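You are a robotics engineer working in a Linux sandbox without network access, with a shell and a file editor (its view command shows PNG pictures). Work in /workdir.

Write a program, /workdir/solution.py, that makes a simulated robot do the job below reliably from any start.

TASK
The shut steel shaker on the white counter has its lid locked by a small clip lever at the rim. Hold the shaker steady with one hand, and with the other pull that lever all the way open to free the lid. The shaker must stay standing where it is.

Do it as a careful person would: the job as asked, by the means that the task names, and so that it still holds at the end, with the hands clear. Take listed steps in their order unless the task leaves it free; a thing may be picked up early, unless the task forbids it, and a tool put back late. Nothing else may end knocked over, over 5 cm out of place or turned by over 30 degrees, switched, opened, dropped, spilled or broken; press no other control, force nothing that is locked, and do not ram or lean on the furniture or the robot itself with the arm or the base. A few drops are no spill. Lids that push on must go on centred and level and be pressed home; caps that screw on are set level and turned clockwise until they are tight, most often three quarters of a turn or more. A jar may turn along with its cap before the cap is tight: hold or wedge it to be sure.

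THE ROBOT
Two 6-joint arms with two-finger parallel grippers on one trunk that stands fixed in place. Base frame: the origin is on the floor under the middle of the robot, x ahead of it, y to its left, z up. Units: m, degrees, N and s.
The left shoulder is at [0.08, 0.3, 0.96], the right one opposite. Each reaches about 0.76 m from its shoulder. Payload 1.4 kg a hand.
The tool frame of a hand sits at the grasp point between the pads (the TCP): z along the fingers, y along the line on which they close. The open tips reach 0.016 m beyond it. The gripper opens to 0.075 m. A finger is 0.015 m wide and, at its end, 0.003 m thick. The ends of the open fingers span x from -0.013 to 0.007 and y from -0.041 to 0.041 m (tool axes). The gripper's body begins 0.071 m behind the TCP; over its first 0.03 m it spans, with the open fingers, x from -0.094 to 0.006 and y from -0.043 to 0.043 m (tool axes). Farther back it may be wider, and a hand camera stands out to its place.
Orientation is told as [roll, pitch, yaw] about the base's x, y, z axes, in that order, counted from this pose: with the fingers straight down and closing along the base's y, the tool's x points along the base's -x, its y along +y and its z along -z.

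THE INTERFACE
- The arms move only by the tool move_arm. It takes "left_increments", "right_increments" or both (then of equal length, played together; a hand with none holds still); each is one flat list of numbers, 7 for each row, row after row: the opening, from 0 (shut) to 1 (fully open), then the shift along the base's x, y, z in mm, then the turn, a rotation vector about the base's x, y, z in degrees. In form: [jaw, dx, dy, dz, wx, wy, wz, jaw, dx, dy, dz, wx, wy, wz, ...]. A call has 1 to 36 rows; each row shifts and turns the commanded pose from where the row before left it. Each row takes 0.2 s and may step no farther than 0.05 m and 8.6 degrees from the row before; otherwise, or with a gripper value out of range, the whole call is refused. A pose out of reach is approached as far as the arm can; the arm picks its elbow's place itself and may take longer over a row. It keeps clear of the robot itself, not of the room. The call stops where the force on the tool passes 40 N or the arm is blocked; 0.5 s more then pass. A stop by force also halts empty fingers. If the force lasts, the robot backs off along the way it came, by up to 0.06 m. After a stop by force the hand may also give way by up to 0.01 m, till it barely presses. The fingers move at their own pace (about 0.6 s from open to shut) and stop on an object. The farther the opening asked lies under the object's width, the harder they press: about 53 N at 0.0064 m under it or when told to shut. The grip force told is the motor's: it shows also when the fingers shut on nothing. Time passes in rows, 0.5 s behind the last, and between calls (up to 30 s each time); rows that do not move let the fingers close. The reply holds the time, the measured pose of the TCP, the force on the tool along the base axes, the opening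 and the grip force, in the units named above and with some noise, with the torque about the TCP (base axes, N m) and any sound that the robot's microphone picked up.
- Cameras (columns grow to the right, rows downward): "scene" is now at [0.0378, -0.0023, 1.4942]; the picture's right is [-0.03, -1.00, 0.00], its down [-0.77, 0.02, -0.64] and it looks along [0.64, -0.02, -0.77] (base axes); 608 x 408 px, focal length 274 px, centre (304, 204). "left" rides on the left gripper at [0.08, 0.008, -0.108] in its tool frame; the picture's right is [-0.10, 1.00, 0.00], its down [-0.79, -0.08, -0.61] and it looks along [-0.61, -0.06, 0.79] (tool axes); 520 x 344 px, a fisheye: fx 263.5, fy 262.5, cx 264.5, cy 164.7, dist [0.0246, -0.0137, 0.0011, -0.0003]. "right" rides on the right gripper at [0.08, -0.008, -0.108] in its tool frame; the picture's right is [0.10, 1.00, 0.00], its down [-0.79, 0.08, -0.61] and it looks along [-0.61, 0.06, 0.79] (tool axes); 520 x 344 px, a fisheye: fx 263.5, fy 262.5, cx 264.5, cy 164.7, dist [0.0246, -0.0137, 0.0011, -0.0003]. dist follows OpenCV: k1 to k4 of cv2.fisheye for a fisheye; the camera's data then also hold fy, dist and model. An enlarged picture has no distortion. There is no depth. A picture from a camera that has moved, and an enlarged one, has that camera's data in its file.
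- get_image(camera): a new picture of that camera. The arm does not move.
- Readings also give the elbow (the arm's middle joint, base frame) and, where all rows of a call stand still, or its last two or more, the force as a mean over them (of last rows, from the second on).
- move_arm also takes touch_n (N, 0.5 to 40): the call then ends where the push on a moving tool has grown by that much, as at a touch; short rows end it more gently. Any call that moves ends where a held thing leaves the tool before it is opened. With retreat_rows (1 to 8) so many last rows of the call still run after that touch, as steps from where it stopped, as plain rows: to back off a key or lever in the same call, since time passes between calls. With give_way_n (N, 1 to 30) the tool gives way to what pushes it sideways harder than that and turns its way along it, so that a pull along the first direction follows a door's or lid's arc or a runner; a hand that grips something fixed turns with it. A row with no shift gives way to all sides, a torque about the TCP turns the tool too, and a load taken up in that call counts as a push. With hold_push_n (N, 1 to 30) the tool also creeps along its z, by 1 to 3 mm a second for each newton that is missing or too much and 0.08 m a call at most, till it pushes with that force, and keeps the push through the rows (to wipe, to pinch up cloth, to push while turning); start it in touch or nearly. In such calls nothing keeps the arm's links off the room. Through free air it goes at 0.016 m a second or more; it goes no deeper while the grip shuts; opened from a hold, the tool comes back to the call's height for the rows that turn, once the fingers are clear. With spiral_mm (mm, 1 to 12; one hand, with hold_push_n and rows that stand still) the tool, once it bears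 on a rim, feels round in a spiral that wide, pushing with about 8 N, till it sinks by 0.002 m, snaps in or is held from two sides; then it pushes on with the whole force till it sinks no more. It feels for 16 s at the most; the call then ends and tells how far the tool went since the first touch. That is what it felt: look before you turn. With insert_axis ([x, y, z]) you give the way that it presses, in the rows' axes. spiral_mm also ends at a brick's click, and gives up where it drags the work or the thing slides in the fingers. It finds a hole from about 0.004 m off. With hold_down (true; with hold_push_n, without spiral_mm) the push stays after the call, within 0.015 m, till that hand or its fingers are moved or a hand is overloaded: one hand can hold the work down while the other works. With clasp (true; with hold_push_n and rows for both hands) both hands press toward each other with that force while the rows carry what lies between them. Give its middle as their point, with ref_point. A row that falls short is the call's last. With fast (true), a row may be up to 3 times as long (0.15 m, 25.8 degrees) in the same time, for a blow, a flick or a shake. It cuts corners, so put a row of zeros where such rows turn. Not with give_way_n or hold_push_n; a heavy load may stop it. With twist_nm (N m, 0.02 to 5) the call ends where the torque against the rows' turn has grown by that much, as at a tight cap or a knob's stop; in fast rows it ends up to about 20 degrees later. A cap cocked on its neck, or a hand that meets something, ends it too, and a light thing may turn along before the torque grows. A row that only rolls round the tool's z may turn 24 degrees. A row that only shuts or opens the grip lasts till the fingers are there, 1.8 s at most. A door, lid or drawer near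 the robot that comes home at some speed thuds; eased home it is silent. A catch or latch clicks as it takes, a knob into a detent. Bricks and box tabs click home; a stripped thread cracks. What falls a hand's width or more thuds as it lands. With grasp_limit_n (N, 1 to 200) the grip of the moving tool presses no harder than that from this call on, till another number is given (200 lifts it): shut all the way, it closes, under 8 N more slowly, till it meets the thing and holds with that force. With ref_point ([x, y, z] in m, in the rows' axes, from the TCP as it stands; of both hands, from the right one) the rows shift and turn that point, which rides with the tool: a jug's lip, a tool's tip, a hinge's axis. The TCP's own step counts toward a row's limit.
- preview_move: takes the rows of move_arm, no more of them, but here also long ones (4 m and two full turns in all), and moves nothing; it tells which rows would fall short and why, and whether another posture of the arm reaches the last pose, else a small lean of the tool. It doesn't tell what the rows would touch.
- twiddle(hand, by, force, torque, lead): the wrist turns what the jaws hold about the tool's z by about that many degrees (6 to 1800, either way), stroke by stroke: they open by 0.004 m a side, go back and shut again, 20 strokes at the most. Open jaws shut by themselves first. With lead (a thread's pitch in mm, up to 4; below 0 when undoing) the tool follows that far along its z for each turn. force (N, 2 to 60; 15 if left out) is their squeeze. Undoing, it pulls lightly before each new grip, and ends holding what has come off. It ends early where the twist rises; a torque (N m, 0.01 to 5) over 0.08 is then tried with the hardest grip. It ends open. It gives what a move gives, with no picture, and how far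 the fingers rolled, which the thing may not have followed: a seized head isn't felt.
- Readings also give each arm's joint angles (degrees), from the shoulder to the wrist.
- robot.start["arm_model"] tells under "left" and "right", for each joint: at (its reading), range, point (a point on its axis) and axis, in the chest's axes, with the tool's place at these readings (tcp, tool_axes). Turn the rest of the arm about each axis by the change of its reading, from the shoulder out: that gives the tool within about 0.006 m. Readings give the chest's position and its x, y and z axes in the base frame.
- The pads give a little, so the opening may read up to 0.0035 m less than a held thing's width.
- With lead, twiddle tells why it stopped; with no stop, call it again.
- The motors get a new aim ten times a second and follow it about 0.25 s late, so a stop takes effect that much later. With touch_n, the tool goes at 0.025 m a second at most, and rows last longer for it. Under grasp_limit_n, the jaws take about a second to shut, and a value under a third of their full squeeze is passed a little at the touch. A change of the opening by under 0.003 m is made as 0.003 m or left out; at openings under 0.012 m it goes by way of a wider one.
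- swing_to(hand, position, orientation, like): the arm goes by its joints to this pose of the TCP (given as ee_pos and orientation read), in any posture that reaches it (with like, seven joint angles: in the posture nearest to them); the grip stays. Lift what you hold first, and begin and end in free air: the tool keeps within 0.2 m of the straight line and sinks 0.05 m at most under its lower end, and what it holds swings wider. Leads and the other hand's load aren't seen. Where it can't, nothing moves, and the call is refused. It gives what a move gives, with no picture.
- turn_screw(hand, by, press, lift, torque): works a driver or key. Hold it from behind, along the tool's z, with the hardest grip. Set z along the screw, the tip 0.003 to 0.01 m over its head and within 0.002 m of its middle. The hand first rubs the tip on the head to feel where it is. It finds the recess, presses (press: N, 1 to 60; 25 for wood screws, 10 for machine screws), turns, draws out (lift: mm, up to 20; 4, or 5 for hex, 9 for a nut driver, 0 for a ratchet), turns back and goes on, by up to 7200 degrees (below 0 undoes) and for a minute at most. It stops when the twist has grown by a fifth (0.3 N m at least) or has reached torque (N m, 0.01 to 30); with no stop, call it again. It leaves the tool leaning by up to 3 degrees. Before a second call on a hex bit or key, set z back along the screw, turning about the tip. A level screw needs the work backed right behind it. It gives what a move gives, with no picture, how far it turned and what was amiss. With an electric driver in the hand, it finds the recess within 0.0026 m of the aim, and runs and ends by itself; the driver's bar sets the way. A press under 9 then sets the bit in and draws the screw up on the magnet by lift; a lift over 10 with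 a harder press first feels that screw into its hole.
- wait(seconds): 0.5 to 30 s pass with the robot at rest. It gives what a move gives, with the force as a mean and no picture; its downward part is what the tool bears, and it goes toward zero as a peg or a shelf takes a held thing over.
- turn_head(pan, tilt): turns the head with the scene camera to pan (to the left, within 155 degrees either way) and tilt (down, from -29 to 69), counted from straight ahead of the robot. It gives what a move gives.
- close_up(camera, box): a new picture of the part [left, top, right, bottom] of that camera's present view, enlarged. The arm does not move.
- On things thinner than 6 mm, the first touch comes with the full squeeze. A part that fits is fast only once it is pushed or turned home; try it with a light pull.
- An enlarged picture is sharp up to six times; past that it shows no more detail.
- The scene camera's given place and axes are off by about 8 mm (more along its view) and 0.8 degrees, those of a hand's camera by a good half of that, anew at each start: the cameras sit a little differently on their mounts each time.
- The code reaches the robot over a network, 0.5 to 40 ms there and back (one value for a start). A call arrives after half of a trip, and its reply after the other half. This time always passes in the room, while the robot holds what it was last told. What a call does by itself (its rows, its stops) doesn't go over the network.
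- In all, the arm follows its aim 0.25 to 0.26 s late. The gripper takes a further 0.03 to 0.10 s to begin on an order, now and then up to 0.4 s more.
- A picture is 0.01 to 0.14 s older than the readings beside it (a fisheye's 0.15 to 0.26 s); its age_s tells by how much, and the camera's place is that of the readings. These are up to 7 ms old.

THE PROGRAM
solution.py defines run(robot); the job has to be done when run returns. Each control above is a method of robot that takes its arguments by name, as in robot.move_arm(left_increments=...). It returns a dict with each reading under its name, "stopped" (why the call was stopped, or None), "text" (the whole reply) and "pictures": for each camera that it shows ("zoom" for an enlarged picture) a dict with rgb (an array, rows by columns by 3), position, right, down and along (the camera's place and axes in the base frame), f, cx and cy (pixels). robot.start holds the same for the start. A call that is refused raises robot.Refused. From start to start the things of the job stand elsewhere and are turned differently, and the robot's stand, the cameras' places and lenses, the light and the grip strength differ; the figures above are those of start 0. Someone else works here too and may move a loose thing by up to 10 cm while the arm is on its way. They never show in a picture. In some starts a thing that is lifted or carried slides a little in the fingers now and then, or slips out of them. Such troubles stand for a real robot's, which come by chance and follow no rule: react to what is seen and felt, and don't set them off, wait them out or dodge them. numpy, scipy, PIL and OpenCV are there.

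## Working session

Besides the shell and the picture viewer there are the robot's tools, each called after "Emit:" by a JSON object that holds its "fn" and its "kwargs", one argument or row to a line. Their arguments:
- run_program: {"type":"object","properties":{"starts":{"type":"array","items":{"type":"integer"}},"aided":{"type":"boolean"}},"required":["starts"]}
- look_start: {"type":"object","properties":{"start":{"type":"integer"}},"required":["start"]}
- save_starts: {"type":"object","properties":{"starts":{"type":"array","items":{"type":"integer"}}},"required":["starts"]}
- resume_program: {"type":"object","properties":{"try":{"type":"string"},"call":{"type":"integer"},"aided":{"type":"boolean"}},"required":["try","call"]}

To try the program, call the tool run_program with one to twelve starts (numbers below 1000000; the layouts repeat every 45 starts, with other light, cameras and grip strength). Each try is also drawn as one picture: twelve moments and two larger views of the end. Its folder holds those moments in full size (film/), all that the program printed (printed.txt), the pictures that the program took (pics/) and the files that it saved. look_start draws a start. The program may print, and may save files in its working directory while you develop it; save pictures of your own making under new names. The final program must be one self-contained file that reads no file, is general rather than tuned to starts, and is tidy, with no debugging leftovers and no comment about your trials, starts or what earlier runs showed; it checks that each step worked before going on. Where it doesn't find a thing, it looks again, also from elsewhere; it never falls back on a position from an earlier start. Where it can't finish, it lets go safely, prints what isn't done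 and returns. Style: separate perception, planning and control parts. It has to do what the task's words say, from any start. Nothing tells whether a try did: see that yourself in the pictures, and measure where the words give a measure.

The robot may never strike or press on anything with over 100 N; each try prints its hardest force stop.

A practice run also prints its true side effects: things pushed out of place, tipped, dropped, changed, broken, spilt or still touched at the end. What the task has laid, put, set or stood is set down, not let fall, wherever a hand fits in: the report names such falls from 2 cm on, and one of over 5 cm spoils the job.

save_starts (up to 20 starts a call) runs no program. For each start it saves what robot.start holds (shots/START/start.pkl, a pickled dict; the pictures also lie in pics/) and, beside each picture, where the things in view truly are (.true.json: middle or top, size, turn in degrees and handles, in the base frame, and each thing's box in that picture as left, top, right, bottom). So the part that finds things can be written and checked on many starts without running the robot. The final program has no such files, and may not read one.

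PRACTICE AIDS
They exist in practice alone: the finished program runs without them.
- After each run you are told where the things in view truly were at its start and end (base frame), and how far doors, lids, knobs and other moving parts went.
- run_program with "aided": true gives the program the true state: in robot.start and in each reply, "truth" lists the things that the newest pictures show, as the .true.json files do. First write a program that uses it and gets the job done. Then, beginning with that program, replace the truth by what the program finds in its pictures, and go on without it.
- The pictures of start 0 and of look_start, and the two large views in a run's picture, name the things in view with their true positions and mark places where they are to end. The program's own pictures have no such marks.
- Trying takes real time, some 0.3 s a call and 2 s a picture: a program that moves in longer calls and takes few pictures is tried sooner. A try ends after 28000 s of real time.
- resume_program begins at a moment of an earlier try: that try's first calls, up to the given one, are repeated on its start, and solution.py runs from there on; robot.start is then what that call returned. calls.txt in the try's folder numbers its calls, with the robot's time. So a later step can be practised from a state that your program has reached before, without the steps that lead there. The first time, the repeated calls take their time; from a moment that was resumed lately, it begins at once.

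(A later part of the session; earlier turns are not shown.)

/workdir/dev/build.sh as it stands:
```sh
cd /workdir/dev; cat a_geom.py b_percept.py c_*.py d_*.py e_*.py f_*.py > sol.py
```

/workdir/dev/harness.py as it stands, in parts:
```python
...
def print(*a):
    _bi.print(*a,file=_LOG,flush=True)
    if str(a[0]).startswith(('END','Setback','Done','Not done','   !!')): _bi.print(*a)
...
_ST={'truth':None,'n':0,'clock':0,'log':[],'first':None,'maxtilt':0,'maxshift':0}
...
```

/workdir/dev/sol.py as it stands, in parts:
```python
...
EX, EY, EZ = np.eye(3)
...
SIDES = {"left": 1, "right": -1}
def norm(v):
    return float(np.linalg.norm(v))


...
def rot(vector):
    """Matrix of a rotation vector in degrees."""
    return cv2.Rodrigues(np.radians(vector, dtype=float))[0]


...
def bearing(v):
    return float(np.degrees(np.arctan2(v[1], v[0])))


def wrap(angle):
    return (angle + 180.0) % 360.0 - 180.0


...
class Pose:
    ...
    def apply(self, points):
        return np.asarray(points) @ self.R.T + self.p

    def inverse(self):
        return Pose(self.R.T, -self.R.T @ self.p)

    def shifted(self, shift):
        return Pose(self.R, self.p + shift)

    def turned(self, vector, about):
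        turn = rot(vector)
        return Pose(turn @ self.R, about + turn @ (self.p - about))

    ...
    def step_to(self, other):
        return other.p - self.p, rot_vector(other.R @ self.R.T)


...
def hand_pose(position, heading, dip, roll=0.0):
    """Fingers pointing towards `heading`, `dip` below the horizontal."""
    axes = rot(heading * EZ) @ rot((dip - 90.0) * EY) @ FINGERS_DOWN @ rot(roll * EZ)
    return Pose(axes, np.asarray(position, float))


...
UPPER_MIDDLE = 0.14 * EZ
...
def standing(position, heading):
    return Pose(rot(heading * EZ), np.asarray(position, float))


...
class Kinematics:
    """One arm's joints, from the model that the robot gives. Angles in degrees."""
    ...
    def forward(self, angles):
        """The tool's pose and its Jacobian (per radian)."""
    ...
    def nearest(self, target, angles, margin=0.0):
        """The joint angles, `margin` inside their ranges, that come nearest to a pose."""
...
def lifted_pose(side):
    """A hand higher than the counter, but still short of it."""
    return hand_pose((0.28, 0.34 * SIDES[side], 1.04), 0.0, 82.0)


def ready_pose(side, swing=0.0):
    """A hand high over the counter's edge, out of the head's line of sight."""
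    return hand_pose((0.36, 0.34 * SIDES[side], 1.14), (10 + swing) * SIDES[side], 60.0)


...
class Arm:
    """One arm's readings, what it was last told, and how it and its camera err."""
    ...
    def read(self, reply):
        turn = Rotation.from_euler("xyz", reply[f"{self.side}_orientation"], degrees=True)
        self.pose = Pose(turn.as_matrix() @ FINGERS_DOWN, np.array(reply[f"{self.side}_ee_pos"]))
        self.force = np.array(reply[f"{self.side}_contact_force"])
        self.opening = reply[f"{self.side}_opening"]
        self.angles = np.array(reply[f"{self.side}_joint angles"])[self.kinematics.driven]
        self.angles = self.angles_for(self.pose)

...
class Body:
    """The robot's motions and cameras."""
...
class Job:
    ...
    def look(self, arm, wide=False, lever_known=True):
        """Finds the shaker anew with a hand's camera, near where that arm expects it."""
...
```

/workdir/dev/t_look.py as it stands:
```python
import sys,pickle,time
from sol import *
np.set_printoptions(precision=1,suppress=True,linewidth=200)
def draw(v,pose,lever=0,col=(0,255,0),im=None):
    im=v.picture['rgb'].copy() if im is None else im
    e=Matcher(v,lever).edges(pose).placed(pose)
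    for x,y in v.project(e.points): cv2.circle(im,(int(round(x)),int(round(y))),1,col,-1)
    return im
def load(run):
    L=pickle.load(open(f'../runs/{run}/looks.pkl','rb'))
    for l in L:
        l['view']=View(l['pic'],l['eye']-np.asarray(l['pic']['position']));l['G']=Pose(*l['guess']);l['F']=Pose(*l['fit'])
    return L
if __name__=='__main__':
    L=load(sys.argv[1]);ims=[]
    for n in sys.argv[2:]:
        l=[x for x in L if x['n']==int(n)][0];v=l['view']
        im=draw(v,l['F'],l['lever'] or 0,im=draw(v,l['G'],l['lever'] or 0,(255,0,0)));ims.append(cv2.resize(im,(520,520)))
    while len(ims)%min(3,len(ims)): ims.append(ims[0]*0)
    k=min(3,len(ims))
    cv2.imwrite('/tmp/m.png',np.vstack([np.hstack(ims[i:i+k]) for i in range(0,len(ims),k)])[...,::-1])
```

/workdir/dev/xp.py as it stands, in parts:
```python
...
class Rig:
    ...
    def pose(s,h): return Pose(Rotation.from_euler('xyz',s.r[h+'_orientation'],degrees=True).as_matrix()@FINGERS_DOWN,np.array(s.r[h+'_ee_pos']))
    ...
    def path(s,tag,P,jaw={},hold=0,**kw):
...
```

```bash
cd /workdir/dev; ls ../runs | tail -30; cat > t_cal.py <<'E'
import pickle,glob,sys,re
from t_look import *
from scipy.optimize import least_squares
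def start_of(n):
    f=glob.glob(f'/workdir/shots/{n%45}/start.pkl') or glob.glob('/workdir/shots/*/start.pkl')
    return pickle.load(open(f[0],'rb'))
def offsets(K,q,true,prior=np.array([2,2,2,5,3,3.])):
    def res(d):
        sh,tu=K.forward(q+d)[0].step_to(true)
        return np.r_[sh/0.005,tu/1.0,d/prior]
    return least_squares(res,np.zeros(6)).x
A=[];B=[]
for run in sys.argv[1:]:
    s=start_of(int(run.split('start')[1]))
    L=pickle.load(open(f'../runs/{run}/looks.pkl','rb'))
    for side in SIDES:
        K=Kinematics(s,side);q=K.rest;d=None;a=[];b=[]
        for l in L:
            if l.get('side')!=side: continue
            R,p,o,_,_=l['hands'][side];H=Pose(R,p);q=K.nearest(H,q);F=Pose(*l['fit']);G=Pose(*l['guess'])
            Z=H.inverse()@F
            if l['wide']:
                if d is None or 1:
                    d=offsets(K,q,G@Z.inverse())
            else:
                a.append(norm(F.apply(UPPER_MIDDLE)-lastF.apply(UPPER_MIDDLE))*1e3)
                b.append(norm((K.forward(q+d)[0]@Z).apply(UPPER_MIDDLE)-lastS.apply(UPPER_MIDDLE))*1e3)
            lastF=F;lastS=K.forward(q+d)[0]@Z
        print(run,side[0],'d',d,'const rms %.1f max %.1f | offs rms %.1f max %.1f'%(np.sqrt(np.mean(np.square(a))),max(a),np.sqrt(np.mean(np.square(b))),max(b)))
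        if len(sys.argv)==2: print(np.array(a));print(np.array(b))
        A+=a;B+=b
print(np.percentile(A,[50,90,99]),np.percentile(B,[50,90,99]))
E
python t_cal.py $(ls ../runs | grep -E '^040'); python t_cal.py 040_start8
```

```text
038_start13
038_start17
038_start37
038_start42
038_start7
038_start8
039_start1
039_start15
039_start21
039_start24
039_start25
039_start28
039_start29
039_start31
039_start4
039_start41
039_start43
039_start8
040_start31
040_start46
040_start48
040_start49
040_start50
040_start56
040_start59
040_start60
040_start70
040_start73
040_start77
040_start8
040_start31 l d [-0.9  1.9 -1.1 -2.5 -2.6 -1.8] const rms 3.5 max 10.7 | offs rms 2.9 max 7.4
040_start31 r d [-2.2  2.2 -0.8  1.1 -0.3  5.2] const rms 2.4 max 3.9 | offs rms 1.7 max 2.4
040_start46 l d [ 0.4  1.4 -1.2 -0.6 -1.1  0.6] const rms 3.2 max 7.5 | offs rms 3.0 max 7.2
040_start46 r d [ 0.6 -1.1  0.6 -0.8  2.   2.2] const rms 2.3 max 3.5 | offs rms 2.1 max 3.6
040_start48 l d [ 1.4 -0.  -0.   0.8  1.2 -2.6] const rms 2.8 max 6.8 | offs rms 2.1 max 5.2
040_start48 r d [-1.2 -0.6  0.9  1.2 -0.9 -2.6] const rms 1.5 max 2.7 | offs rms 1.4 max 2.7
040_start49 l d [-0.7 -0.4  0.5  2.4 -0.3 -2.9] const rms 1.9 max 3.9 | offs rms 1.8 max 3.8
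040_start49 r d [ 0.9 -1.4  0.6  1.4  0.8 -1.2] const rms 2.1 max 5.4 | offs rms 1.7 max 3.2
040_start50 l d [ 1.7 -4.9  1.1 -0.1  1.2  2.1] const rms 4.9 max 14.4 | offs rms 5.0 max 13.8
040_start50 r d [-1.9 -4.1 -0.2  3.  -2.1  1.2] const rms 2.8 max 5.3 | offs rms 3.8 max 5.7
040_start56 l d [ 0.5 -0.1  0.2  1.6 -1.7 -1.7] const rms 2.7 max 4.7 | offs rms 2.2 max 3.1
040_start56 r d [ 0.8 -2.6  1.7  0.   1.6 -4.6] const rms 2.1 max 5.1 | offs rms 2.5 max 5.2
040_start59 l d [-1.7  1.3 -0.7  4.4 -2.6 -2.3] const rms 3.2 max 5.6 | offs rms 2.9 max 5.4
040_start59 r d [ 0.6  2.4  1.   2.   1.5 -1.7] const rms 6.9 max 23.4 | offs rms 4.5 max 14.8
040_start60 l d [ 0.9 -0.1  0.5  3.3  1.2 -1.1] const rms 2.8 max 3.8 | offs rms 2.5 max 3.7
040_start60 r d [-0.4 -1.6  1.4  2.9  0.9 -2.9] const rms 3.3 max 9.0 | offs rms 6.9 max 19.7
040_start70 l d [-0.4  0.9 -0.5  0.6 -1.2 -2.3] const rms 3.1 max 8.8 | offs rms 2.5 max 6.2
040_start70 r d [-0.9  0.2 -0.3  0.3 -1.3 -0.8] const rms 2.7 max 4.1 | offs rms 2.6 max 3.9
040_start73 l d [-0.9 -0.1  0.6  4.6 -1.1 -0.5] const rms 3.8 max 8.3 | offs rms 2.4 max 4.2
040_start73 r d [ 1.9 -1.1  1.4  1.7  2.2  0.5] const rms 2.8 max 6.9 | offs rms 2.2 max 5.5
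040_start77 l d [-0.1  0.9 -0.8  0.8  0.2  2.1] const rms 1.8 max 2.9 | offs rms 1.7 max 2.8
040_start77 r d [-0.2 -1.   0.6  0.7  0.1 -2.1] const rms 2.0 max 3.6 | offs rms 1.6 max 2.6
040_start8 l d [-0.7  3.3 -1.6  5.5  0.7  1.1] const rms 5.8 max 12.9 | offs rms 4.7 max 13.4
040_start8 r d [-1.5 -0.9 -0.2  1.3 -1.4  0.8] const rms 2.2 max 4.2 | offs rms 2.6 max 5.1
[ 2.1  4.7 13.3] [ 1.8  4.3 13.6]
040_start8 l d [-0.7  3.3 -1.6  5.5  0.7  1.1] const rms 5.8 max 12.9 | offs rms 4.7 max 13.4
[ 6.7  5.6  1.5  3.4  2.4  2.2  6.1  6.1  6.1  5.   3.5  7.6  2.7 12.9  5.5]
[ 3.8  4.4  1.3  2.3  2.8  2.   1.1  1.4  5.9  2.3  2.4  4.9  1.3 13.4  4.9]
040_start8 r d [-1.5 -0.9 -0.2  1.3 -1.4  0.8] const rms 2.2 max 4.2 | offs rms 2.6 max 5.1
[1.  1.  0.3 1.  3.4 4.2 1.3 3.6 0.7 0.9 3.4 1.2]
[1.  2.4 1.3 1.2 3.3 4.1 1.5 5.1 0.4 0.7 3.4 1.2]
[ 3.4  6.4 11.5] [ 2.3  5.  11.5]
```

```bash
cd /workdir/dev; cat > t_cal2.py <<'E'
import pickle,glob,sys,re
from t_look import *
from scipy.optimize import least_squares
def start_of(n):
    f=glob.glob(f'/workdir/shots/{n%45}/start.pkl') or glob.glob('/workdir/shots/*/start.pkl')
    return pickle.load(open(f[0],'rb'))
def data(run,side):
    s=start_of(int(run.split('start')[1]));K=Kinematics(s,side);q=K.rest;D=[]
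    L=pickle.load(open(f'../runs/{run}/looks.pkl','rb'));G0=Pose(*L[0]['guess']);b0=None
    for l in L:
        R,p,o,_,_=l['hands'][side];H=Pose(R,p);F=Pose(*l['fit'])
        if norm(l['eye']-H.p)>0.16 or l['score']<0.19: continue
        o=[x for x in SIDES if x!=side][0]
        if abs(norm(l['eye']-H.p)-.135)>abs(norm(l['eye']-l['hands'][o][1])-.135): continue
        if l.get('side',side)!=side: continue
        b=[x for x in l['truth'] if 'yaw' in x][0];b0=b0 or b
        q=K.nearest(H,q)
        S=standing(G0.p+np.array(b['centre'])-b0['centre'],bearing(G0.R[:,0])+wrap(b['yaw']-b0['yaw']))
        D.append((l['n'],q,H.inverse()@F,S))
    return K,D
if __name__=='__main__':
  for run in sys.argv[2:]:
   for side in ([sys.argv[1]] if sys.argv[1] in SIDES else SIDES):
    K,D=data(run,side)
    def res(x,full=False):
        r=[]
        for n,q,Z,S in D:
            S2=S.turned(x[9]*EZ,S.p).shifted(x[6:9]*1e-3)
            true=S2@Z.inverse()
            T=K.forward(q+x[:6])[0]
            T=T@Pose(rot(x[10:13]),np.zeros(3))
            sh,tu=T.step_to(true);r.append(np.r_[sh*1e3/1.5,tu/.5])
        return np.array(r) if full else np.r_[np.ravel(r),x[:6]/6,x[6:9]/(6,6,1),x[9]/2,x[10:13]/1]
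    x=least_squares(res,np.zeros(13)).x;r=res(x,True)
    print(run,side,'d',x[:6],'S',x[6:10],'cam',x[10:],'rms mm %.1f max %.1f'%(1.5*np.sqrt((r[:,:3]**2).sum(1).mean()),1.5*np.linalg.norm(r[:,:3],axis=1).max()))
    if len(sys.argv)==3:
        for (n,q,_,_),e in zip(D,r): print(n,q,e[:3]*1.5,e[3:]*.5)
E
python t_cal2.py left 040_start8; python t_cal2.py right 040_start59;  python t_cal2.py left 040_start50; python t_cal2.py both $(ls ../runs | grep -E '^040')
```

```text
040_start8 left d [-1.4  6.9 -8.1  9.5 -0.5  0. ] S [-0.3  0.7 -0.2 -0.6] cam [ 1.3  0.9 -0.4] rms mm 6.3 max 20.2
8 [13.  24.3 84.8 -5.4 45.1 -9.7] [-1.1 -1.5  0.3] [0.6 0.5 0.1]
11 [ 14.1  18.9  95.3 -19.7  45.4  -9.7] [-3.1 -1.2 -5.2] [ 0.   0.2 -0. ]
24 [ 18.8  26.3  82.3 -14.4  50.   -9.3] [-1.5  2.8 -2.8] [-0.4 -0.6 -0.7]
26 [ 21.2  31.3  74.3 -11.1  53.   -8.7] [-0.2  2.1 -0.4] [-0.1 -0.5 -0.7]
28 [ 22.3  35.1  71.  -12.1  53.9  -7.8] [1.4 0.8 1.5] [ 0.2  0.  -0.3]
33 [ 23.2  38.3  67.1 -12.4  54.5  -7.2] [ 2.7 -0.6 -0.8] [ 0.1  0.2 -0.3]
35 [ 23.1  37.5  67.4 -12.2  54.6  -7.4] [ 1.7 -2.   0.1] [ 0.2  0.2 -0.4]
39 [ 22.   36.6  79.5 -35.   53.    0.1] [-0.3 -1.8  0.7] [-0.2  0.2  0.3]
42 [ 20.9  39.8  86.3 -58.   51.4   8.5] [ 0.9 -0.4  3.4] [-0.3  0.3 -0.4]
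46 [ 18.5  35.9  96.1 -64.8  49.9  10.1] [-2.  -4.2  2.1] [ 0.   0.6 -0.5]
49 [ 21.8  33.7  56.9  20.1  55.9 -18.5] [0.8 1.6 1.4] [ 0.  -0.2  0.2]
59 [ 15.4  40.2  42.6  40.8  50.8 -22.7] [-2.4  1.7 -8.7] [0.2 1.2 0.7]
62 [ 17.   32.4  50.9  30.1  51.1 -23.3] [ 3.  -0.1 20. ] [-1.  -2.9  0.1]
67 [ 13.3  28.7  71.4  10.9  45.5 -15.3] [-0.3 -1.8  1.6] [0.6 0.1 0.5]
70 [ 15.1  25.3  72.6  11.4  47.1 -19.4] [-1.3 -1.1 -2.9] [-0.2 -0.1  0.6]
86 [ 19.4  34.   58.4  15.3  51.5 -18.4] [ 0.6 -0.  -1.6] [-0.1 -0.2  0.1]
88 [ 20.5  37.4  60.8   2.8  51.3 -13. ] [2.1 0.1 2.2] [-0.  -0.2  0.1]
90 [ 22.5  42.1  50.4  13.3  54.7 -15.4] [3.1 0.8 2.9] [-0.3 -0.4 -0. ]
92 [ 23.6  49.1  38.7  18.3  55.5 -15. ] [-0.4  1.9 -5.9] [ 0.6  0.8 -0.2]
94 [ 23.5  50.8  34.4  19.1  55.6 -14.7] [-3.5  2.9 -7.5] [ 0.4  0.6 -0.2]
040_start59 right d [ 0.1  0.3  0.6  5.7  1.6 -2.5] S [-13.8  -6.1   0.3   0.5] cam [-0.7 -1.1 -0.1] rms mm 1.7 max 3.6
9 [  2.9 -54.3 139.5  20.3  67.1  -5.9] [ 0.7 -1.4  1.1] [-0.4  0.5 -0.1]
12 [ -1.2 -61.7 145.4  11.8  61.1  -2.8] [-0.5  1.   1.1] [-0.5  0.4  0.2]
26 [  7.  -49.7 144.5  -0.3  68.9  -2. ] [-0.3  0.4  0.7] [-0.3  0.3  0.4]
28 [ 10.8 -41.6 139.5   0.5  73.4  -1.9] [-0.3 -1.1  1. ] [-0.1  0.4 -0.1]
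30 [ 12.9 -36.1 138.9  -3.5  75.2  -1.7] [ 0.2 -1.2  0.6] [-0.2  0.4  0.2]
33 [ 13.9 -32.  138.1  -7.8  75.9  -1. ] [ 0.6 -0.8  0.6] [-0.2  0.5  0.1]
35 [ 13.7 -32.2 138.9  -8.7  75.8  -0.9] [0.6 0.4 0.3] [-0.3  0.3  0.4]
39 [ 13.6 -32.5 138.9  -7.7  76.1  -0.8] [ 0.4 -0.4 -0. ] [-0.1  0.4  0.1]
43 [ 12.7 -36.1 150.5 -27.   75.4   1.3] [-0.5  2.  -0.5] [ 0.1 -0.1 -0.6]
46 [ 11.8 -34.1 161.3 -50.5  74.7   4.1] [-0.9  2.2 -1. ] [ 0.3 -0.9 -0.3]
50 [  8.4 -45.8 166.9 -44.9  71.6   5.3] [-1.   2.3 -2.7] [ 0.2 -0.7 -0. ]
52 [ 13.8 -26.6 113.   35.6  77.5  -6.5] [-0.8 -1.2  1. ] [ 0.  -0.  -0.5]
54 [ 15.6 -20.8 114.2  26.9  80.   -4.4] [ 0.6 -0.7  1. ] [-0.3  0.2 -0.6]
59 [ 16.3 -18.8 116.   22.2  80.1  -3.8] [0.7 0.3 0.5] [-0.2  0.  -0.4]
63 [ 15.1 -28.9 133.    2.1  78.8  -1.6] [0.4 0.1 0.6] [-0.   0.1 -0.3]
66 [ 14.5 -34.7 149.3 -22.9  78.1   1. ] [ 0.7 -1.  -0.4] [ 0.2 -0.3  0.2]
69 [ 13.8 -30.4 163.4 -55.9  77.7   3.9] [-0.   0.8 -0.7] [ 0.2 -1.   0.5]
73 [ 10.7 -42.9 169.  -49.1  74.7   4.5] [-0.   1.6 -2.4] [ 0.2 -0.7  0.5]
75 [ 12.  -41.7 137.3  10.1  75.7  -3.1] [-0.6 -1.  -0.4] [ 0.2 -0.2 -0.1]
77 [ 14.7 -34.5 136.7   3.1  78.8  -1.9] [ 0.  -1.6 -0.4] [ 0.2 -0.  -0.1]
80 [ 15.4 -30.3 136.8  -1.   79.5  -1.2] [ 0.5  0.1 -0.1] [ 0.2 -0.   0.2]
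84 [ 15.2 -34.2 149.9 -22.4  79.6   0.9] [ 0.5 -0.5 -0.5] [ 0.  -0.2  0.3]
040_start50 left d [ 2.2 -0.1 -0.9 -3.1  0.5  1.9] S [ 19.6 -17.6  -0.   -1. ] cam [-0.8 -0.7  0.1] rms mm 1.9 max 3.0
8 [ 34.  -20.3 132.9 -11.6  70.4  -3.3] [0.6 1.2 2.2] [0.1 0.5 0.2]
11 [ 31.8 -13.6 130.4 -11.   67.9  -5.9] [-1.3 -1.4  1. ] [0.1 0.4 0.5]
23 [ 34.4  -2.8 123.  -14.9  69.6  -5.9] [ 0.3  2.2 -0. ] [ 0.2 -0.  -0.1]
25 [ 36.3   3.  117.4 -15.   72.2  -4.7] [0.4 1.9 0.1] [ 0.4  0.2 -0.3]
27 [ 36.8   6.7 114.  -15.7  72.5  -4.7] [ 0.5  1.4 -0.5] [ 0.1 -0.1 -0.2]
29 [ 37.8  10.2 110.4 -15.1  73.8  -4.2] [ 0.9  0.7 -0.4] [ 0.1 -0.1 -0. ]
33 [ 37.    9.8 121.  -35.4  73.7  -2. ] [-0.  -1.1 -0.2] [0.  0.  0.1]
36 [ 36.4  13.4 129.2 -57.7  73.2   0.8] [-0.8 -1.   0.1] [-0.2 -0.   0.1]
40 [ 34.8   8.1 137.8 -60.7  70.8   1.6] [-1.1 -0.3 -0.5] [-0.4 -0.3 -0.5]
42 [39.1 16.2 80.6 33.6 80.4 -9.1] [ 1.3  0.8 -0.1] [-0.2 -0.   0. ]
44 [ 38.8  16.7  80.9  32.9  78.  -10. ] [-1.9  1.2 -0.3] [-1.1 -1.  -0.4]
47 [39.1 21.3 76.6 34.1 78.5 -9.7] [ 1.5  0.8 -0.3] [-0.1  0.   0.2]
52 [39.1 19.8 79.5 31.8 78.  -9.5] [-0.1 -1.  -0.9] [-0.1 -0.  -0. ]
56 [ 38.   11.2 100.7   6.9  76.1  -7.7] [-0.6 -0.7 -1.6] [-0.  -0.4 -0.3]
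59 [ 36.9   7.2 117.5 -18.3  74.1  -5.1] [-0.4 -1.4 -0.3] [0.2 0.2 0.2]
62 [ 35.9   9.1 129.4 -44.7  72.8  -2. ] [-0.4 -2.4  1.8] [0.7 0.7 0.6]
040_start31 left d [-0.4  0.6 -0.4 -1.2 -3.1 -1.4] S [-10.3   5.9   0.3   0.4] cam [-1.  -0.6  0.2] rms mm 1.8 max 3.7
040_start31 right d [-2.7  2.  -2.1  3.5  0.7  5.9] S [-7.7 -2.  -0.2 -2.3] cam [ 0.2 -0.3 -0. ] rms mm 1.2 max 1.9
040_start46 left d [-0.2  0.1  0.2  0.3 -1.   0.2] S [-7.3  1.3  0.2  0.9] cam [ 0.1 -0.1 -0.1] rms mm 2.0 max 3.4
040_start46 right d [ 0.2 -0.2 -0.1 -0.8  1.4  2.4] S [4.4 3.1 0.2 0.5] cam [-0.7 -0.1  0.2] rms mm 1.7 max 2.3
040_start48 left d [ 1.6  0.5 -0.1  0.3  1.4 -2.9] S [ 0.8 -0.8 -0.   0.1] cam [-0.2 -1.   0.1] rms mm 2.0 max 4.8
040_start48 right d [-1.1 -1.3  2.2 -1.4 -0.7 -0.8] S [6.6 0.8 0.1 0.1] cam [-0.6  0.4  0.1] rms mm 1.2 max 1.6
040_start49 left d [-0.4 -0.3  0.5  2.1 -0.  -2.4] S [ 3.9 -3.  -0.   0.6] cam [-0.  -0.3  0. ] rms mm 1.4 max 2.4
040_start49 right d [ 1.2  0.3 -0.5  0.9  1.  -1.2] S [ 7.6  3.4 -0.   0.2] cam [ 0.2 -0.8  0. ] rms mm 1.7 max 2.7
040_start50 left d [ 2.2 -0.1 -0.9 -3.1  0.5  1.9] S [ 19.6 -17.6  -0.   -1. ] cam [-0.8 -0.7  0.1] rms mm 1.9 max 3.0
040_start50 right d [ 0.5 -1.  -1.   0.9 -0.1  2.5] S [18.   8.7  0.2 -0.5] cam [-1.2 -0.6  0.3] rms mm 1.5 max 2.4
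040_start56 left d [ 1.   0.  -0.9  3.4 -0.5 -2.1] S [-0.3 -0.1  0.3  0.3] cam [ 0.7  0.2 -0.1] rms mm 1.4 max 1.6
040_start56 right d [ 0.9  0.3 -0.3 -0.8  1.  -5.2] S [10.3 10.8  0.2  1.2] cam [ 0.4 -0.6 -0.2] rms mm 1.6 max 3.7
040_start59 left d [-0.5  0.7 -0.6  4.8 -0.2 -1. ] S [-1.3 -1.2  0.1  2.1] cam [ 0.3  0.2 -0.1] rms mm 1.6 max 2.2
040_start59 right d [ 0.1  0.3  0.6  5.7  1.6 -2.5] S [-13.8  -6.1   0.3   0.5] cam [-0.7 -1.1 -0.1] rms mm 1.7 max 3.6
040_start60 left d [ 0.8 -0.7  0.8  3.5  0.7 -1.6] S [-1.1  1.5  0.2 -0.6] cam [ 0.4 -0.3 -0.1] rms mm 1.8 max 2.4
040_start60 right d [ 0.6  0.7 -0.9 -0.8  0.9  0.5] S [16.3  7.6  0.5  0.7] cam [-0.3  0.3 -0.3] rms mm 1.6 max 3.5
040_start70 left d [-0.4  0.6 -0.4  1.4 -2.  -2.2] S [-4.7  3.1  0.   0.2] cam [-1.1 -0.5  0.1] rms mm 2.2 max 3.1
040_start70 right d [-0.8 -0.1  0.1 -0.5 -0.5  0.4] S [ 3.1  2.1 -0.  -1.2] cam [-0.3 -0.1  0. ] rms mm 1.8 max 2.6
040_start73 left d [-0.9 -1.   1.6  2.7 -0.2  1.7] S [ 2.6 -0.9  0.   0.2] cam [ 0.8  0.4 -0.1] rms mm 1.7 max 2.4
040_start73 right d [ 1.7  0.3  0.4  1.   1.6 -0.1] S [ 6.2  6.9  0.  -0. ] cam [ 0.4 -0.5  0.1] rms mm 2.1 max 4.0
040_start77 left d [ 0.   1.3 -1.9  1.9  0.6  2.3] S [-2.1  1.5 -0.   0.3] cam [-0.3  0.2 -0. ] rms mm 1.2 max 1.7
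040_start77 right d [-0.5  0.1 -0.1  0.8 -0.5 -1.6] S [ 2.3  2.   0.2 -0.5] cam [ 1.  -1.3 -0. ] rms mm 1.7 max 2.7
040_start8 left d [-1.4  6.9 -8.1  9.5 -0.5  0. ] S [-0.3  0.7 -0.2 -0.6] cam [ 1.3  0.9 -0.4] rms mm 6.3 max 20.2
040_start8 right d [-0.9 -0.6  0.5 -0.2 -1.5  2.3] S [ 5.7  3.6 -0.3 -1.6] cam [ 0.3 -0.9  0. ] rms mm 1.5 max 2.1
```

```bash
cd /workdir/dev; cat > /tmp/q.py <<'E'
import sys
sys.path.insert(0,'/workdir/dev')
from t_look import *
L=load('040_start8');ims=[]
for l in L:
    if l['n'] in (8,59,62,67,90,92) and l['score']>.2:
        v=l['view'];im=draw(v,l['F'],l['lever'] or 0,im=draw(v,l['G'],l['lever'] or 0,(255,0,0)));ims.append(cv2.resize(im,(480,480)));print(l['n'],l['pic'].get('age_s'))
cv2.imwrite('/tmp/m.png',np.vstack([np.hstack(ims[i:i+3]) for i in (0,3)])[...,::-1])
E
python /tmp/q.py; ls ../runs/040_start8 ../runs/040_start8/film; cut -c1-220 ../runs/038_start8/log.txt | head -30
```

```text
8 0.178
59 0.183
62 0.177
67 0.181
90 0.181
92 0.187
../runs/040_start8:
calls.txt
film
film.png
log.txt
looks.pkl
pics
printed.txt
solution.py

../runs/040_start8/film:
00_0s.png
01_11s.png
02_35s.png
03_47s.png
04_66s.png
05_79s.png
06_96s.png
07_113s.png
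08_129s.png
09_147s.png
10_174s.png
11_185s.png
calib left True [-0.6  1.4 -5.8]
calib right True [ 4.   0.4 -6.1]
  6 survey [674.6 -96.3 900. ] 121 (0.5,)  T:d=[0 0 0] yaw+0 tilt0 lev=0.0
plan: puller left hold at 85 from 85 dip 25
Setback: the left hand does not see the shaker where it was
 11 survey [674.6 -96.3 900. ] 121 (0.5,)  T:d=[0 0 0] yaw+0 tilt0 lev=0.0
plan: puller left hold at 85 from 85 dip 25
Setback: the left hand does not see the shaker where it was
 16 survey [674.6 -96.3 900. ] 121 (0.5,)  T:d=[0 0 0] yaw+0 tilt0 lev=0.0
plan: puller left hold at 85 from 85 dip 25
Setback: the left hand does not see the shaker where it was
 21 survey [674.6 -96.3 900. ] 121 (0.5,)  T:d=[0 0 0] yaw+0 tilt0 lev=0.0
plan: puller left hold at 85 from 85 dip 25
Setback: the left hand does not see the shaker where it was
 26 survey [674.6 -96.3 900. ] 121 (0.5,)  T:d=[0 0 0] yaw+0 tilt0 lev=0.0
plan: puller left hold at 85 from 85 dip 25
Setback: the left hand does not see the shaker where it was
 31 survey [674.6 -96.3 900. ] 121 (0.5,)  T:d=[0 0 0] yaw+0 tilt0 lev=0.0
Not done: the lever was not seen fully open with the hands clear.
END clock 77.7 max tilt 0 min elbow 68.6 min score 0.27  T:d=[0 0 0] yaw+0 tilt0 lev=0.0
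```

View /tmp/m.png

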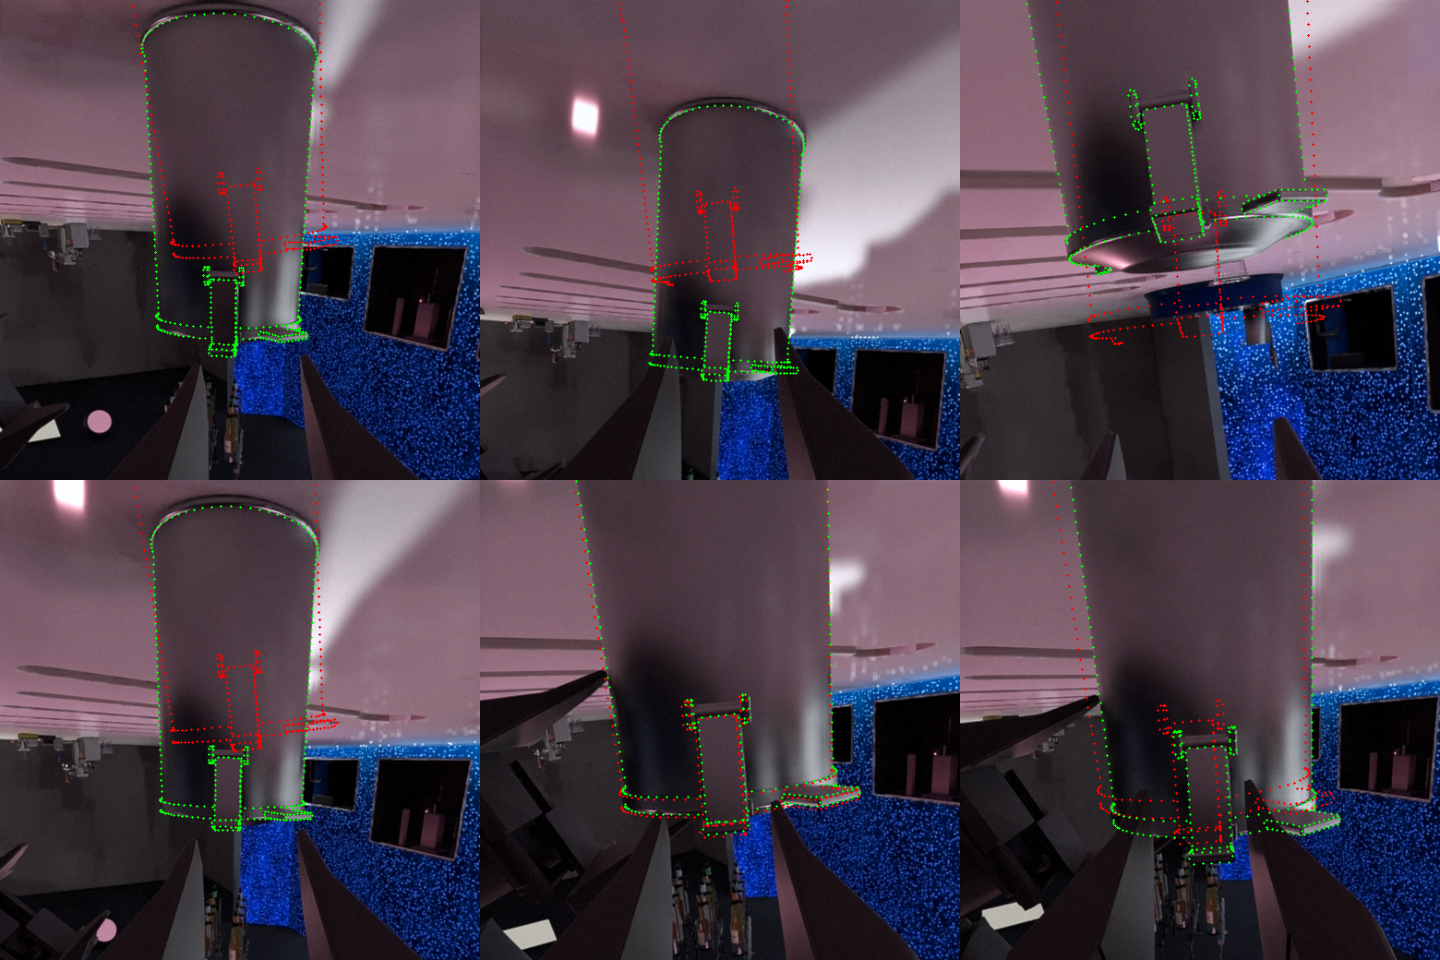

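```bash
cd /workdir/dev; cat dev.sh; cat x_wide.py; python - <<'E'
import sys
sys.path.insert(0,'/workdir/dev')
from t_look import *
L=load('040_start8')
l=[x for x in L if x['n']==62][-1]
open('/workdir/dev/x_drift.py','w').write(f'''
def experiment(robot):
    job=Job.__new__(Job);body=job.body=Body.__new__(Body);body.robot=robot
    import pickle
    st=pickle.load(open('/workdir/shots/8/start.pkl','rb'))
    body.arms=job.arms={{s:Arm(st,s) for s in SIDES}};job.holder=job.puller=None
    job.frames={{s:Pose(np.array({l['F'].R.tolist()}),np.array({l['F'].p.tolist()})) for s in SIDES}}
    _ST['job']=job;_ST['hands']=lambda:None
    job.lever=13.;arm=job.arms['left'];arm.camera_error=np.array([-.0008,.0014,-.0058])
    arm.read(robot.start);print('END0',arm.pose.p*1e3,robot.start['left_joint angles'],arm.force)
    for k in range(3):
        r=robot.wait(seconds=1.0);arm.read(r);print('END1',arm.pose.p*1e3,r['left_joint angles'],arm.force)
        job.look(arm,True)
''')
E
sh dev.sh x_drift.py
```

```text
cd /workdir/dev; sh build.sh; cat sol.py harness.py $1 > ../solution.py
def experiment(robot):
    job=Job(robot);job.get_ready();shaker,_=job.survey()
    try: job.approach(shaker)
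    except Setback as e: print('Setback',e)
    for l in _ST['log']:
        g,f=Pose(*l['guess']),Pose(*l['fit'])
        print('END',l.get('side'),l['wide'],'%.2f'%l['score'],1e3*(f.apply(UPPER_MIDDLE)-g.apply(UPPER_MIDDLE)),g.step_to(f)[1])
```

Emit:
{"fn": "resume_program", "kwargs": {
  "try": "040_start8",
  "call": 61,
  "aided": true
}}

```text
start 8: the program ran to its end; ended at 117 s after 6 calls; force stops 0; side effects: none; picture: runs/041_start8/film.png
truly, at the start (base frame, m): front steel shaker middle [0.674, -0.095, 0.982], turned 172.0 degrees; front steel shaker clip middle [0.646, -0.04, 1.05], turned to 0.0 degrees (shut 0.0, open 50.0)
truly, at the end (base frame, m): front steel shaker middle [0.679, -0.093, 0.982], turned 171.0 degrees; front steel shaker clip middle [0.649, -0.033, 1.049], turned to 12.7 degrees (shut 0.0, open 50.0); front steel shaker lid middle [0.679, -0.087, 1.058], turned to -0.0 degrees (shut 0.0, open 105.0)
truly, parts that move: front steel shaker clip turns from 0 (shut) to 50 (open) degrees: 0 at the start, 0 to 13.4 on the way, 12.7 at the end; front steel shaker lid turns from 0 (shut) to 105 (open) degrees: -0 at the start, -0 to -0 on the way, -0 at the end
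END0 [ 586.7   44.1 1148.9] [17.0, 32.2, 0.0, 51.2, 29.9, 51.1, -23.3] [ 7.5 -1.3  6.3]
END1 [ 585.9   44.4 1143.6] [17.0, 32.2, 0.0, 52.0, 29.9, 51.1, -23.3] [ 7.7 -1.9  4.4]
END1 [ 585.7   44.3 1143.4] [17.0, 32.2, 0.0, 52.1, 29.8, 51.1, -23.3] [ 6.8 -1.2  5.1]
END1 [ 585.6   44.3 1143.2] [17.0, 32.1, 0.0, 52.1, 29.8, 51.1, -23.3] [ 6.4 -0.8  4.7]
END clock 116.9 max tilt 0 min elbow None min score 0.25  T:d=[0 0 0] yaw+0 tilt0 lev=12.7
```

```bash
cd /workdir; cut -c1-220 runs/041_start8/log.txt
```

```text
END0 [ 586.7   44.1 1148.9] [17.0, 32.2, 0.0, 51.2, 29.9, 51.1, -23.3] [ 7.5 -1.3  6.3]
END1 [ 585.9   44.4 1143.6] [17.0, 32.2, 0.0, 52.0, 29.9, 51.1, -23.3] [ 7.7 -1.9  4.4]
  2 look lW 0.25 mv [-3.4 -2.7 25.8] [-2.1  2.3 -0.6] | wallgap 107.5 lidgap 38.9 r_u 158 dip 25 F [ 7.7 -1.9  4.4] | T:d=[0 0 0] yaw+0 tilt0 lev=12.7
END1 [ 585.7   44.3 1143.4] [17.0, 32.2, 0.0, 52.1, 29.8, 51.1, -23.3] [ 6.8 -1.2  5.1]
  4 look lW 0.25 mv [ 0.2 -0.2  0. ] [ 0.1 -0.1  0.1] | wallgap 107.5 lidgap 38.5 r_u 158 dip 25 F [ 6.8 -1.2  5.1] | T:d=[0 0 0] yaw+0 tilt0 lev=12.7
END1 [ 585.6   44.3 1143.2] [17.0, 32.1, 0.0, 52.1, 29.8, 51.1, -23.3] [ 6.4 -0.8  4.7]
  6 look lW 0.25 mv [ 0.1 -0.   0.1] [-0.1  0.1 -0.1] | wallgap 107.3 lidgap 38.5 r_u 158 dip 26 F [ 6.4 -0.8  4.7] | T:d=[0 0 0] yaw+0 tilt0 lev=12.7
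END clock 116.9 max tilt 0 min elbow None min score 0.25  T:d=[0 0 0] yaw+0 tilt0 lev=12.7
```

```bash
cd /workdir/dev; cat > t_cal3.py <<'E'
from t_cal2 import *
def est(K,q,Z,S,prior,noise):
    d=np.zeros(6)
    for _ in range(3):
        T,J=K.forward(q+d);F=T@Z
        up=F.apply(UPPER_MIDDLE)
        J=J.copy();J[:3]+=np.cross(J[3:].T,up-T.p).T
        sh=S.apply(UPPER_MIDDLE)-up;tu=F.step_to(S)[1]
        e=np.r_[sh,np.radians(tu)]+J@np.radians(d)
        P=np.diag(np.radians(prior)**2);R=np.diag(np.r_[noise[:3],np.radians(noise[3:])]**2)
        d=np.degrees(P@J.T@np.linalg.solve(J@P@J.T+R,e))
    return d
runs=sorted(r.split('/')[-1] for r in glob.glob('../runs/040*')+glob.glob('../runs/038*') if r!='../runs/038_start8')
DD=[(run,side,*data(run,side)) for run in runs for side in SIDES]
def ev(name,prior,noise,show=False,k=0):
    A=[];B=[]
    for run,side,K,D in DD:
        d=est(K,*D[k][1:],np.array(prior,float),np.array(noise,float)) if prior else np.zeros(6)
        P=np.array([(K.forward(q+d)[0]@Z).apply(UPPER_MIDDLE)-S.p for n,q,Z,S in D])
        j=np.linalg.norm(np.diff(P,axis=0),axis=1)*1e3
        big=np.array([np.abs(a[1]-b[1]).max()>12 for a,b in zip(D,D[1:])])
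        if run=='040_start8': j=j[:10];big=big[:10]
        A+=list(j);B+=list(j[big])
        if show: print(run,side,d,j.max().round(1))
    print(name,np.percentile(A,[50,90,99,100]),'big moves',np.percentile(B,[50,90,99,100]))
ev('none',None,None)
for pr in ([1,1,1,3,1.5,2.5],[1,.5,.7,3,1.5,2.5],[1,.3,.3,3,1.5,2.5]):
    ev(f'3c {pr}',pr,[9,9,.003,.7,.7,999])
    ev(f'6c {pr}',pr,[.012,.01,.003,.7,.7,1.5])
    ev(f'4c {pr}',pr,[9,9,.003,.7,.7,1.5])
ev('3c',[1,.5,.7,3,1.5,2.5],[9,9,.003,.7,.7,999],True)
E
python t_cal3.py
```

```text
none [ 2.   4.8 14.7 28.6] big moves [ 3.4  7.5 21.4 28.6]
3c [1, 1, 1, 3, 1.5, 2.5] [ 1.5  3.8  6.9 10.7] big moves [ 2.1  5.3  9.4 10.7]
6c [1, 1, 1, 3, 1.5, 2.5] [1.5 3.8 7.8 9.9] big moves [2.1 5.1 9.6 9.9]
4c [1, 1, 1, 3, 1.5, 2.5] [1.5 3.8 6.8 9.3] big moves [2.1 5.  9.  9.3]
3c [1, 0.5, 0.7, 3, 1.5, 2.5] [ 1.5  3.8  6.8 10.7] big moves [ 2.1  4.9  8.8 10.7]
6c [1, 0.5, 0.7, 3, 1.5, 2.5] [1.5 3.7 6.8 9.9] big moves [2.1 4.5 7.3 9.9]
4c [1, 0.5, 0.7, 3, 1.5, 2.5] [1.5 3.7 6.8 8.8] big moves [2.1 4.8 8.3 8.8]
3c [1, 0.3, 0.3, 3, 1.5, 2.5] [ 1.5  3.8  6.9 10.7] big moves [ 2.2  4.8  8.7 10.7]
6c [1, 0.3, 0.3, 3, 1.5, 2.5] [ 1.4  3.7  6.5 10. ] big moves [ 2.1  4.4  6.9 10. ]
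4c [1, 0.3, 0.3, 3, 1.5, 2.5] [1.5 3.7 6.9 8.8] big moves [2.2 4.7 8.3 8.8]
038_start13 left [-0.  -0.  -0.   0.3  0.4 -2.6] 3.5
038_start13 right [-0.   0.3  0.4  2.3  0.3 -0.1] 8.9
038_start17 left [ 0.   0.1  0.1  3.1  0.2 -0.2] 6.7
038_start17 right [ 0.   0.1  0.1  2.5  0.8 -3. ] 3.9
038_start37 left [ 0.  -0.1 -0.2 -0.4  0.4 -4.6] 3.0
038_start37 right [-0.  -0.  -0.1 -0.5  0.1 -1.3] 4.0
038_start42 left [-0.   0.1  0.3  3.6  0.1 -0.9] 4.9
038_start42 right [ 0.  -0.  -0.  -0.  -0.2  0.7] 5.3
038_start7 left [ 0.  -0.1 -0.1  0.9  0.2 -0.2] 4.7
038_start7 right [-0.  -0.1 -0.2 -0.7  0.  -0.1] 5.3
040_start31 left [ 0.   0.   0.  -0.1  0.1 -0.2] 10.7
040_start31 right [-0.   0.3  0.4  4.8  0.2  2.8] 2.5
040_start46 left [ 0.  -0.  -0.   0.4 -0.9  0.4] 4.4
040_start46 right [-0.  -0.  -0.1 -2.3  0.1  0.7] 2.5
040_start48 left [ 0.  -0.  -0.   0.5  0.3 -3.1] 5.3
040_start48 right [-0.   0.   0.  -0.7 -0.9 -0.4] 2.6
040_start49 left [ 0.   0.1  0.1  0.7  0.8 -1. ] 3.8
040_start49 right [ 0.  -0.  -0.   0.3  0.1 -1.5] 3.6
040_start50 left [ 0.  -0.2 -0.5 -4.  -0.1  2. ] 4.0
040_start50 right [-0.  -0.1 -0.3 -2.2 -0.7  2.6] 1.9
040_start56 left [ 0.   0.   0.1  0.6  0.1 -0.1] 4.5
040_start56 right [-0.  -0.  -0.  -1.1  0.3 -5. ] 4.4
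040_start59 left [ 0.   0.1  0.2  4.1  0.3 -0.2] 2.9
040_start59 right [-0.   0.2  0.6  5.4  0.5 -2.5] 4.9
040_start60 left [ 0.   0.1  0.2  2.8  0.3 -2. ] 4.0
040_start60 right [ 0.   0.   0.  -0.2  0.9 -0.5] 6.9
040_start70 left [ 0.   0.1  0.1  1.4  0.2 -1.9] 6.6
040_start70 right [-0.  -0.1 -0.1 -0.4 -0.6  0.4] 3.9
040_start73 left [-0.   0.1  0.1  2.7 -1.   1.8] 5.5
040_start73 right [ 0.   0.1  0.2  0.8  0.  -0.4] 6.4
040_start77 left [-0.   0.   0.1  1.9 -0.1  1.3] 2.8
040_start77 right [-0.   0.   0.1  0.1  0.3 -2.1] 2.9
040_start8 left [-0.   0.4  0.6  8.5  0.7  0.3] 6.2
040_start8 right [-0.  -0.1 -0.2  0.1 -0.4  2.2] 3.5
3c [ 1.5  3.8  6.8 10.7] big moves [ 2.1  4.9  8.8 10.7]
```

```bash
cd /workdir/dev; cp -r /workdir/dev /workdir/dev_bak_040; python - <<'E'
from t_cal2 import *
s=start_of(8);K=Kinematics(s,'left')
print(K.nearest(lifted_pose('left'),K.rest))
for sw in (0,20,-20): print(K.nearest(ready_pose('left',sw),K.rest))
for z in (1.14,1.18,1.23):
  for dip in (60,50,40,30): print(z,dip,K.nearest(hand_pose((0.36,0.34,z),10,dip),K.rest))
E
python - <<'E'
import json,glob
P=[]
for f in glob.glob('/workdir/shots/*/pics/*scene*.true.json'):
    t=json.load(open(f));t=t if isinstance(t,list) else t.get('things',t)
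    P+=[x['centre'][:2] for x in t if 'yaw' in x]
    names={x['name'] for x in t}
import numpy as np
P=np.array(P);print(len(P),P.min(0),P.max(0),names)
E
```

```text
[-9.4 -6.7 96.3 82.5 88.7 -9.3]
[-7.1 -1.  69.4 81.7 91.4  2.5]
[ -3.8   0.7  67.2  84.7 102.8  23.1]
[-10.6   0.   68.1  83.5  79.9 -18. ]
1.14 60 [-7.1 -1.  69.4 81.7 91.4  2.5]
1.14 50 [ -6.8 -11.3  83.2  68.2  92.1   2.5]
1.14 40 [ -6.4 -20.8  95.8  55.1  92.8   2.3]
1.14 30 [ -5.9 -29.7 107.9  41.9  93.5   2. ]
1.18 60 [-7.1  2.  56.6 88.  91.4  2.4]
1.18 50 [-6.8 -5.4 66.9 78.5 92.1  2.5]
1.18 40 [ -6.4 -15.9  82.   64.   92.8   2.3]
1.18 30 [ -5.9 -25.4  95.5  49.9  93.5   2. ]
1.23 60 [-7.1  1.2 48.3 88.  91.4  2.2]
1.23 50 [-6.8  1.2 47.1 88.  92.1  2.3]
1.23 40 [-6.4 -6.9 59.6 77.3 92.8  2.3]
1.23 30 [ -5.9 -18.2  77.3  61.   93.5   2. ]
45 [ 0.401 -0.293] [0.744 0.205] {'front steel shaker lid', 'front steel shaker clip', 'front steel shaker'}
```

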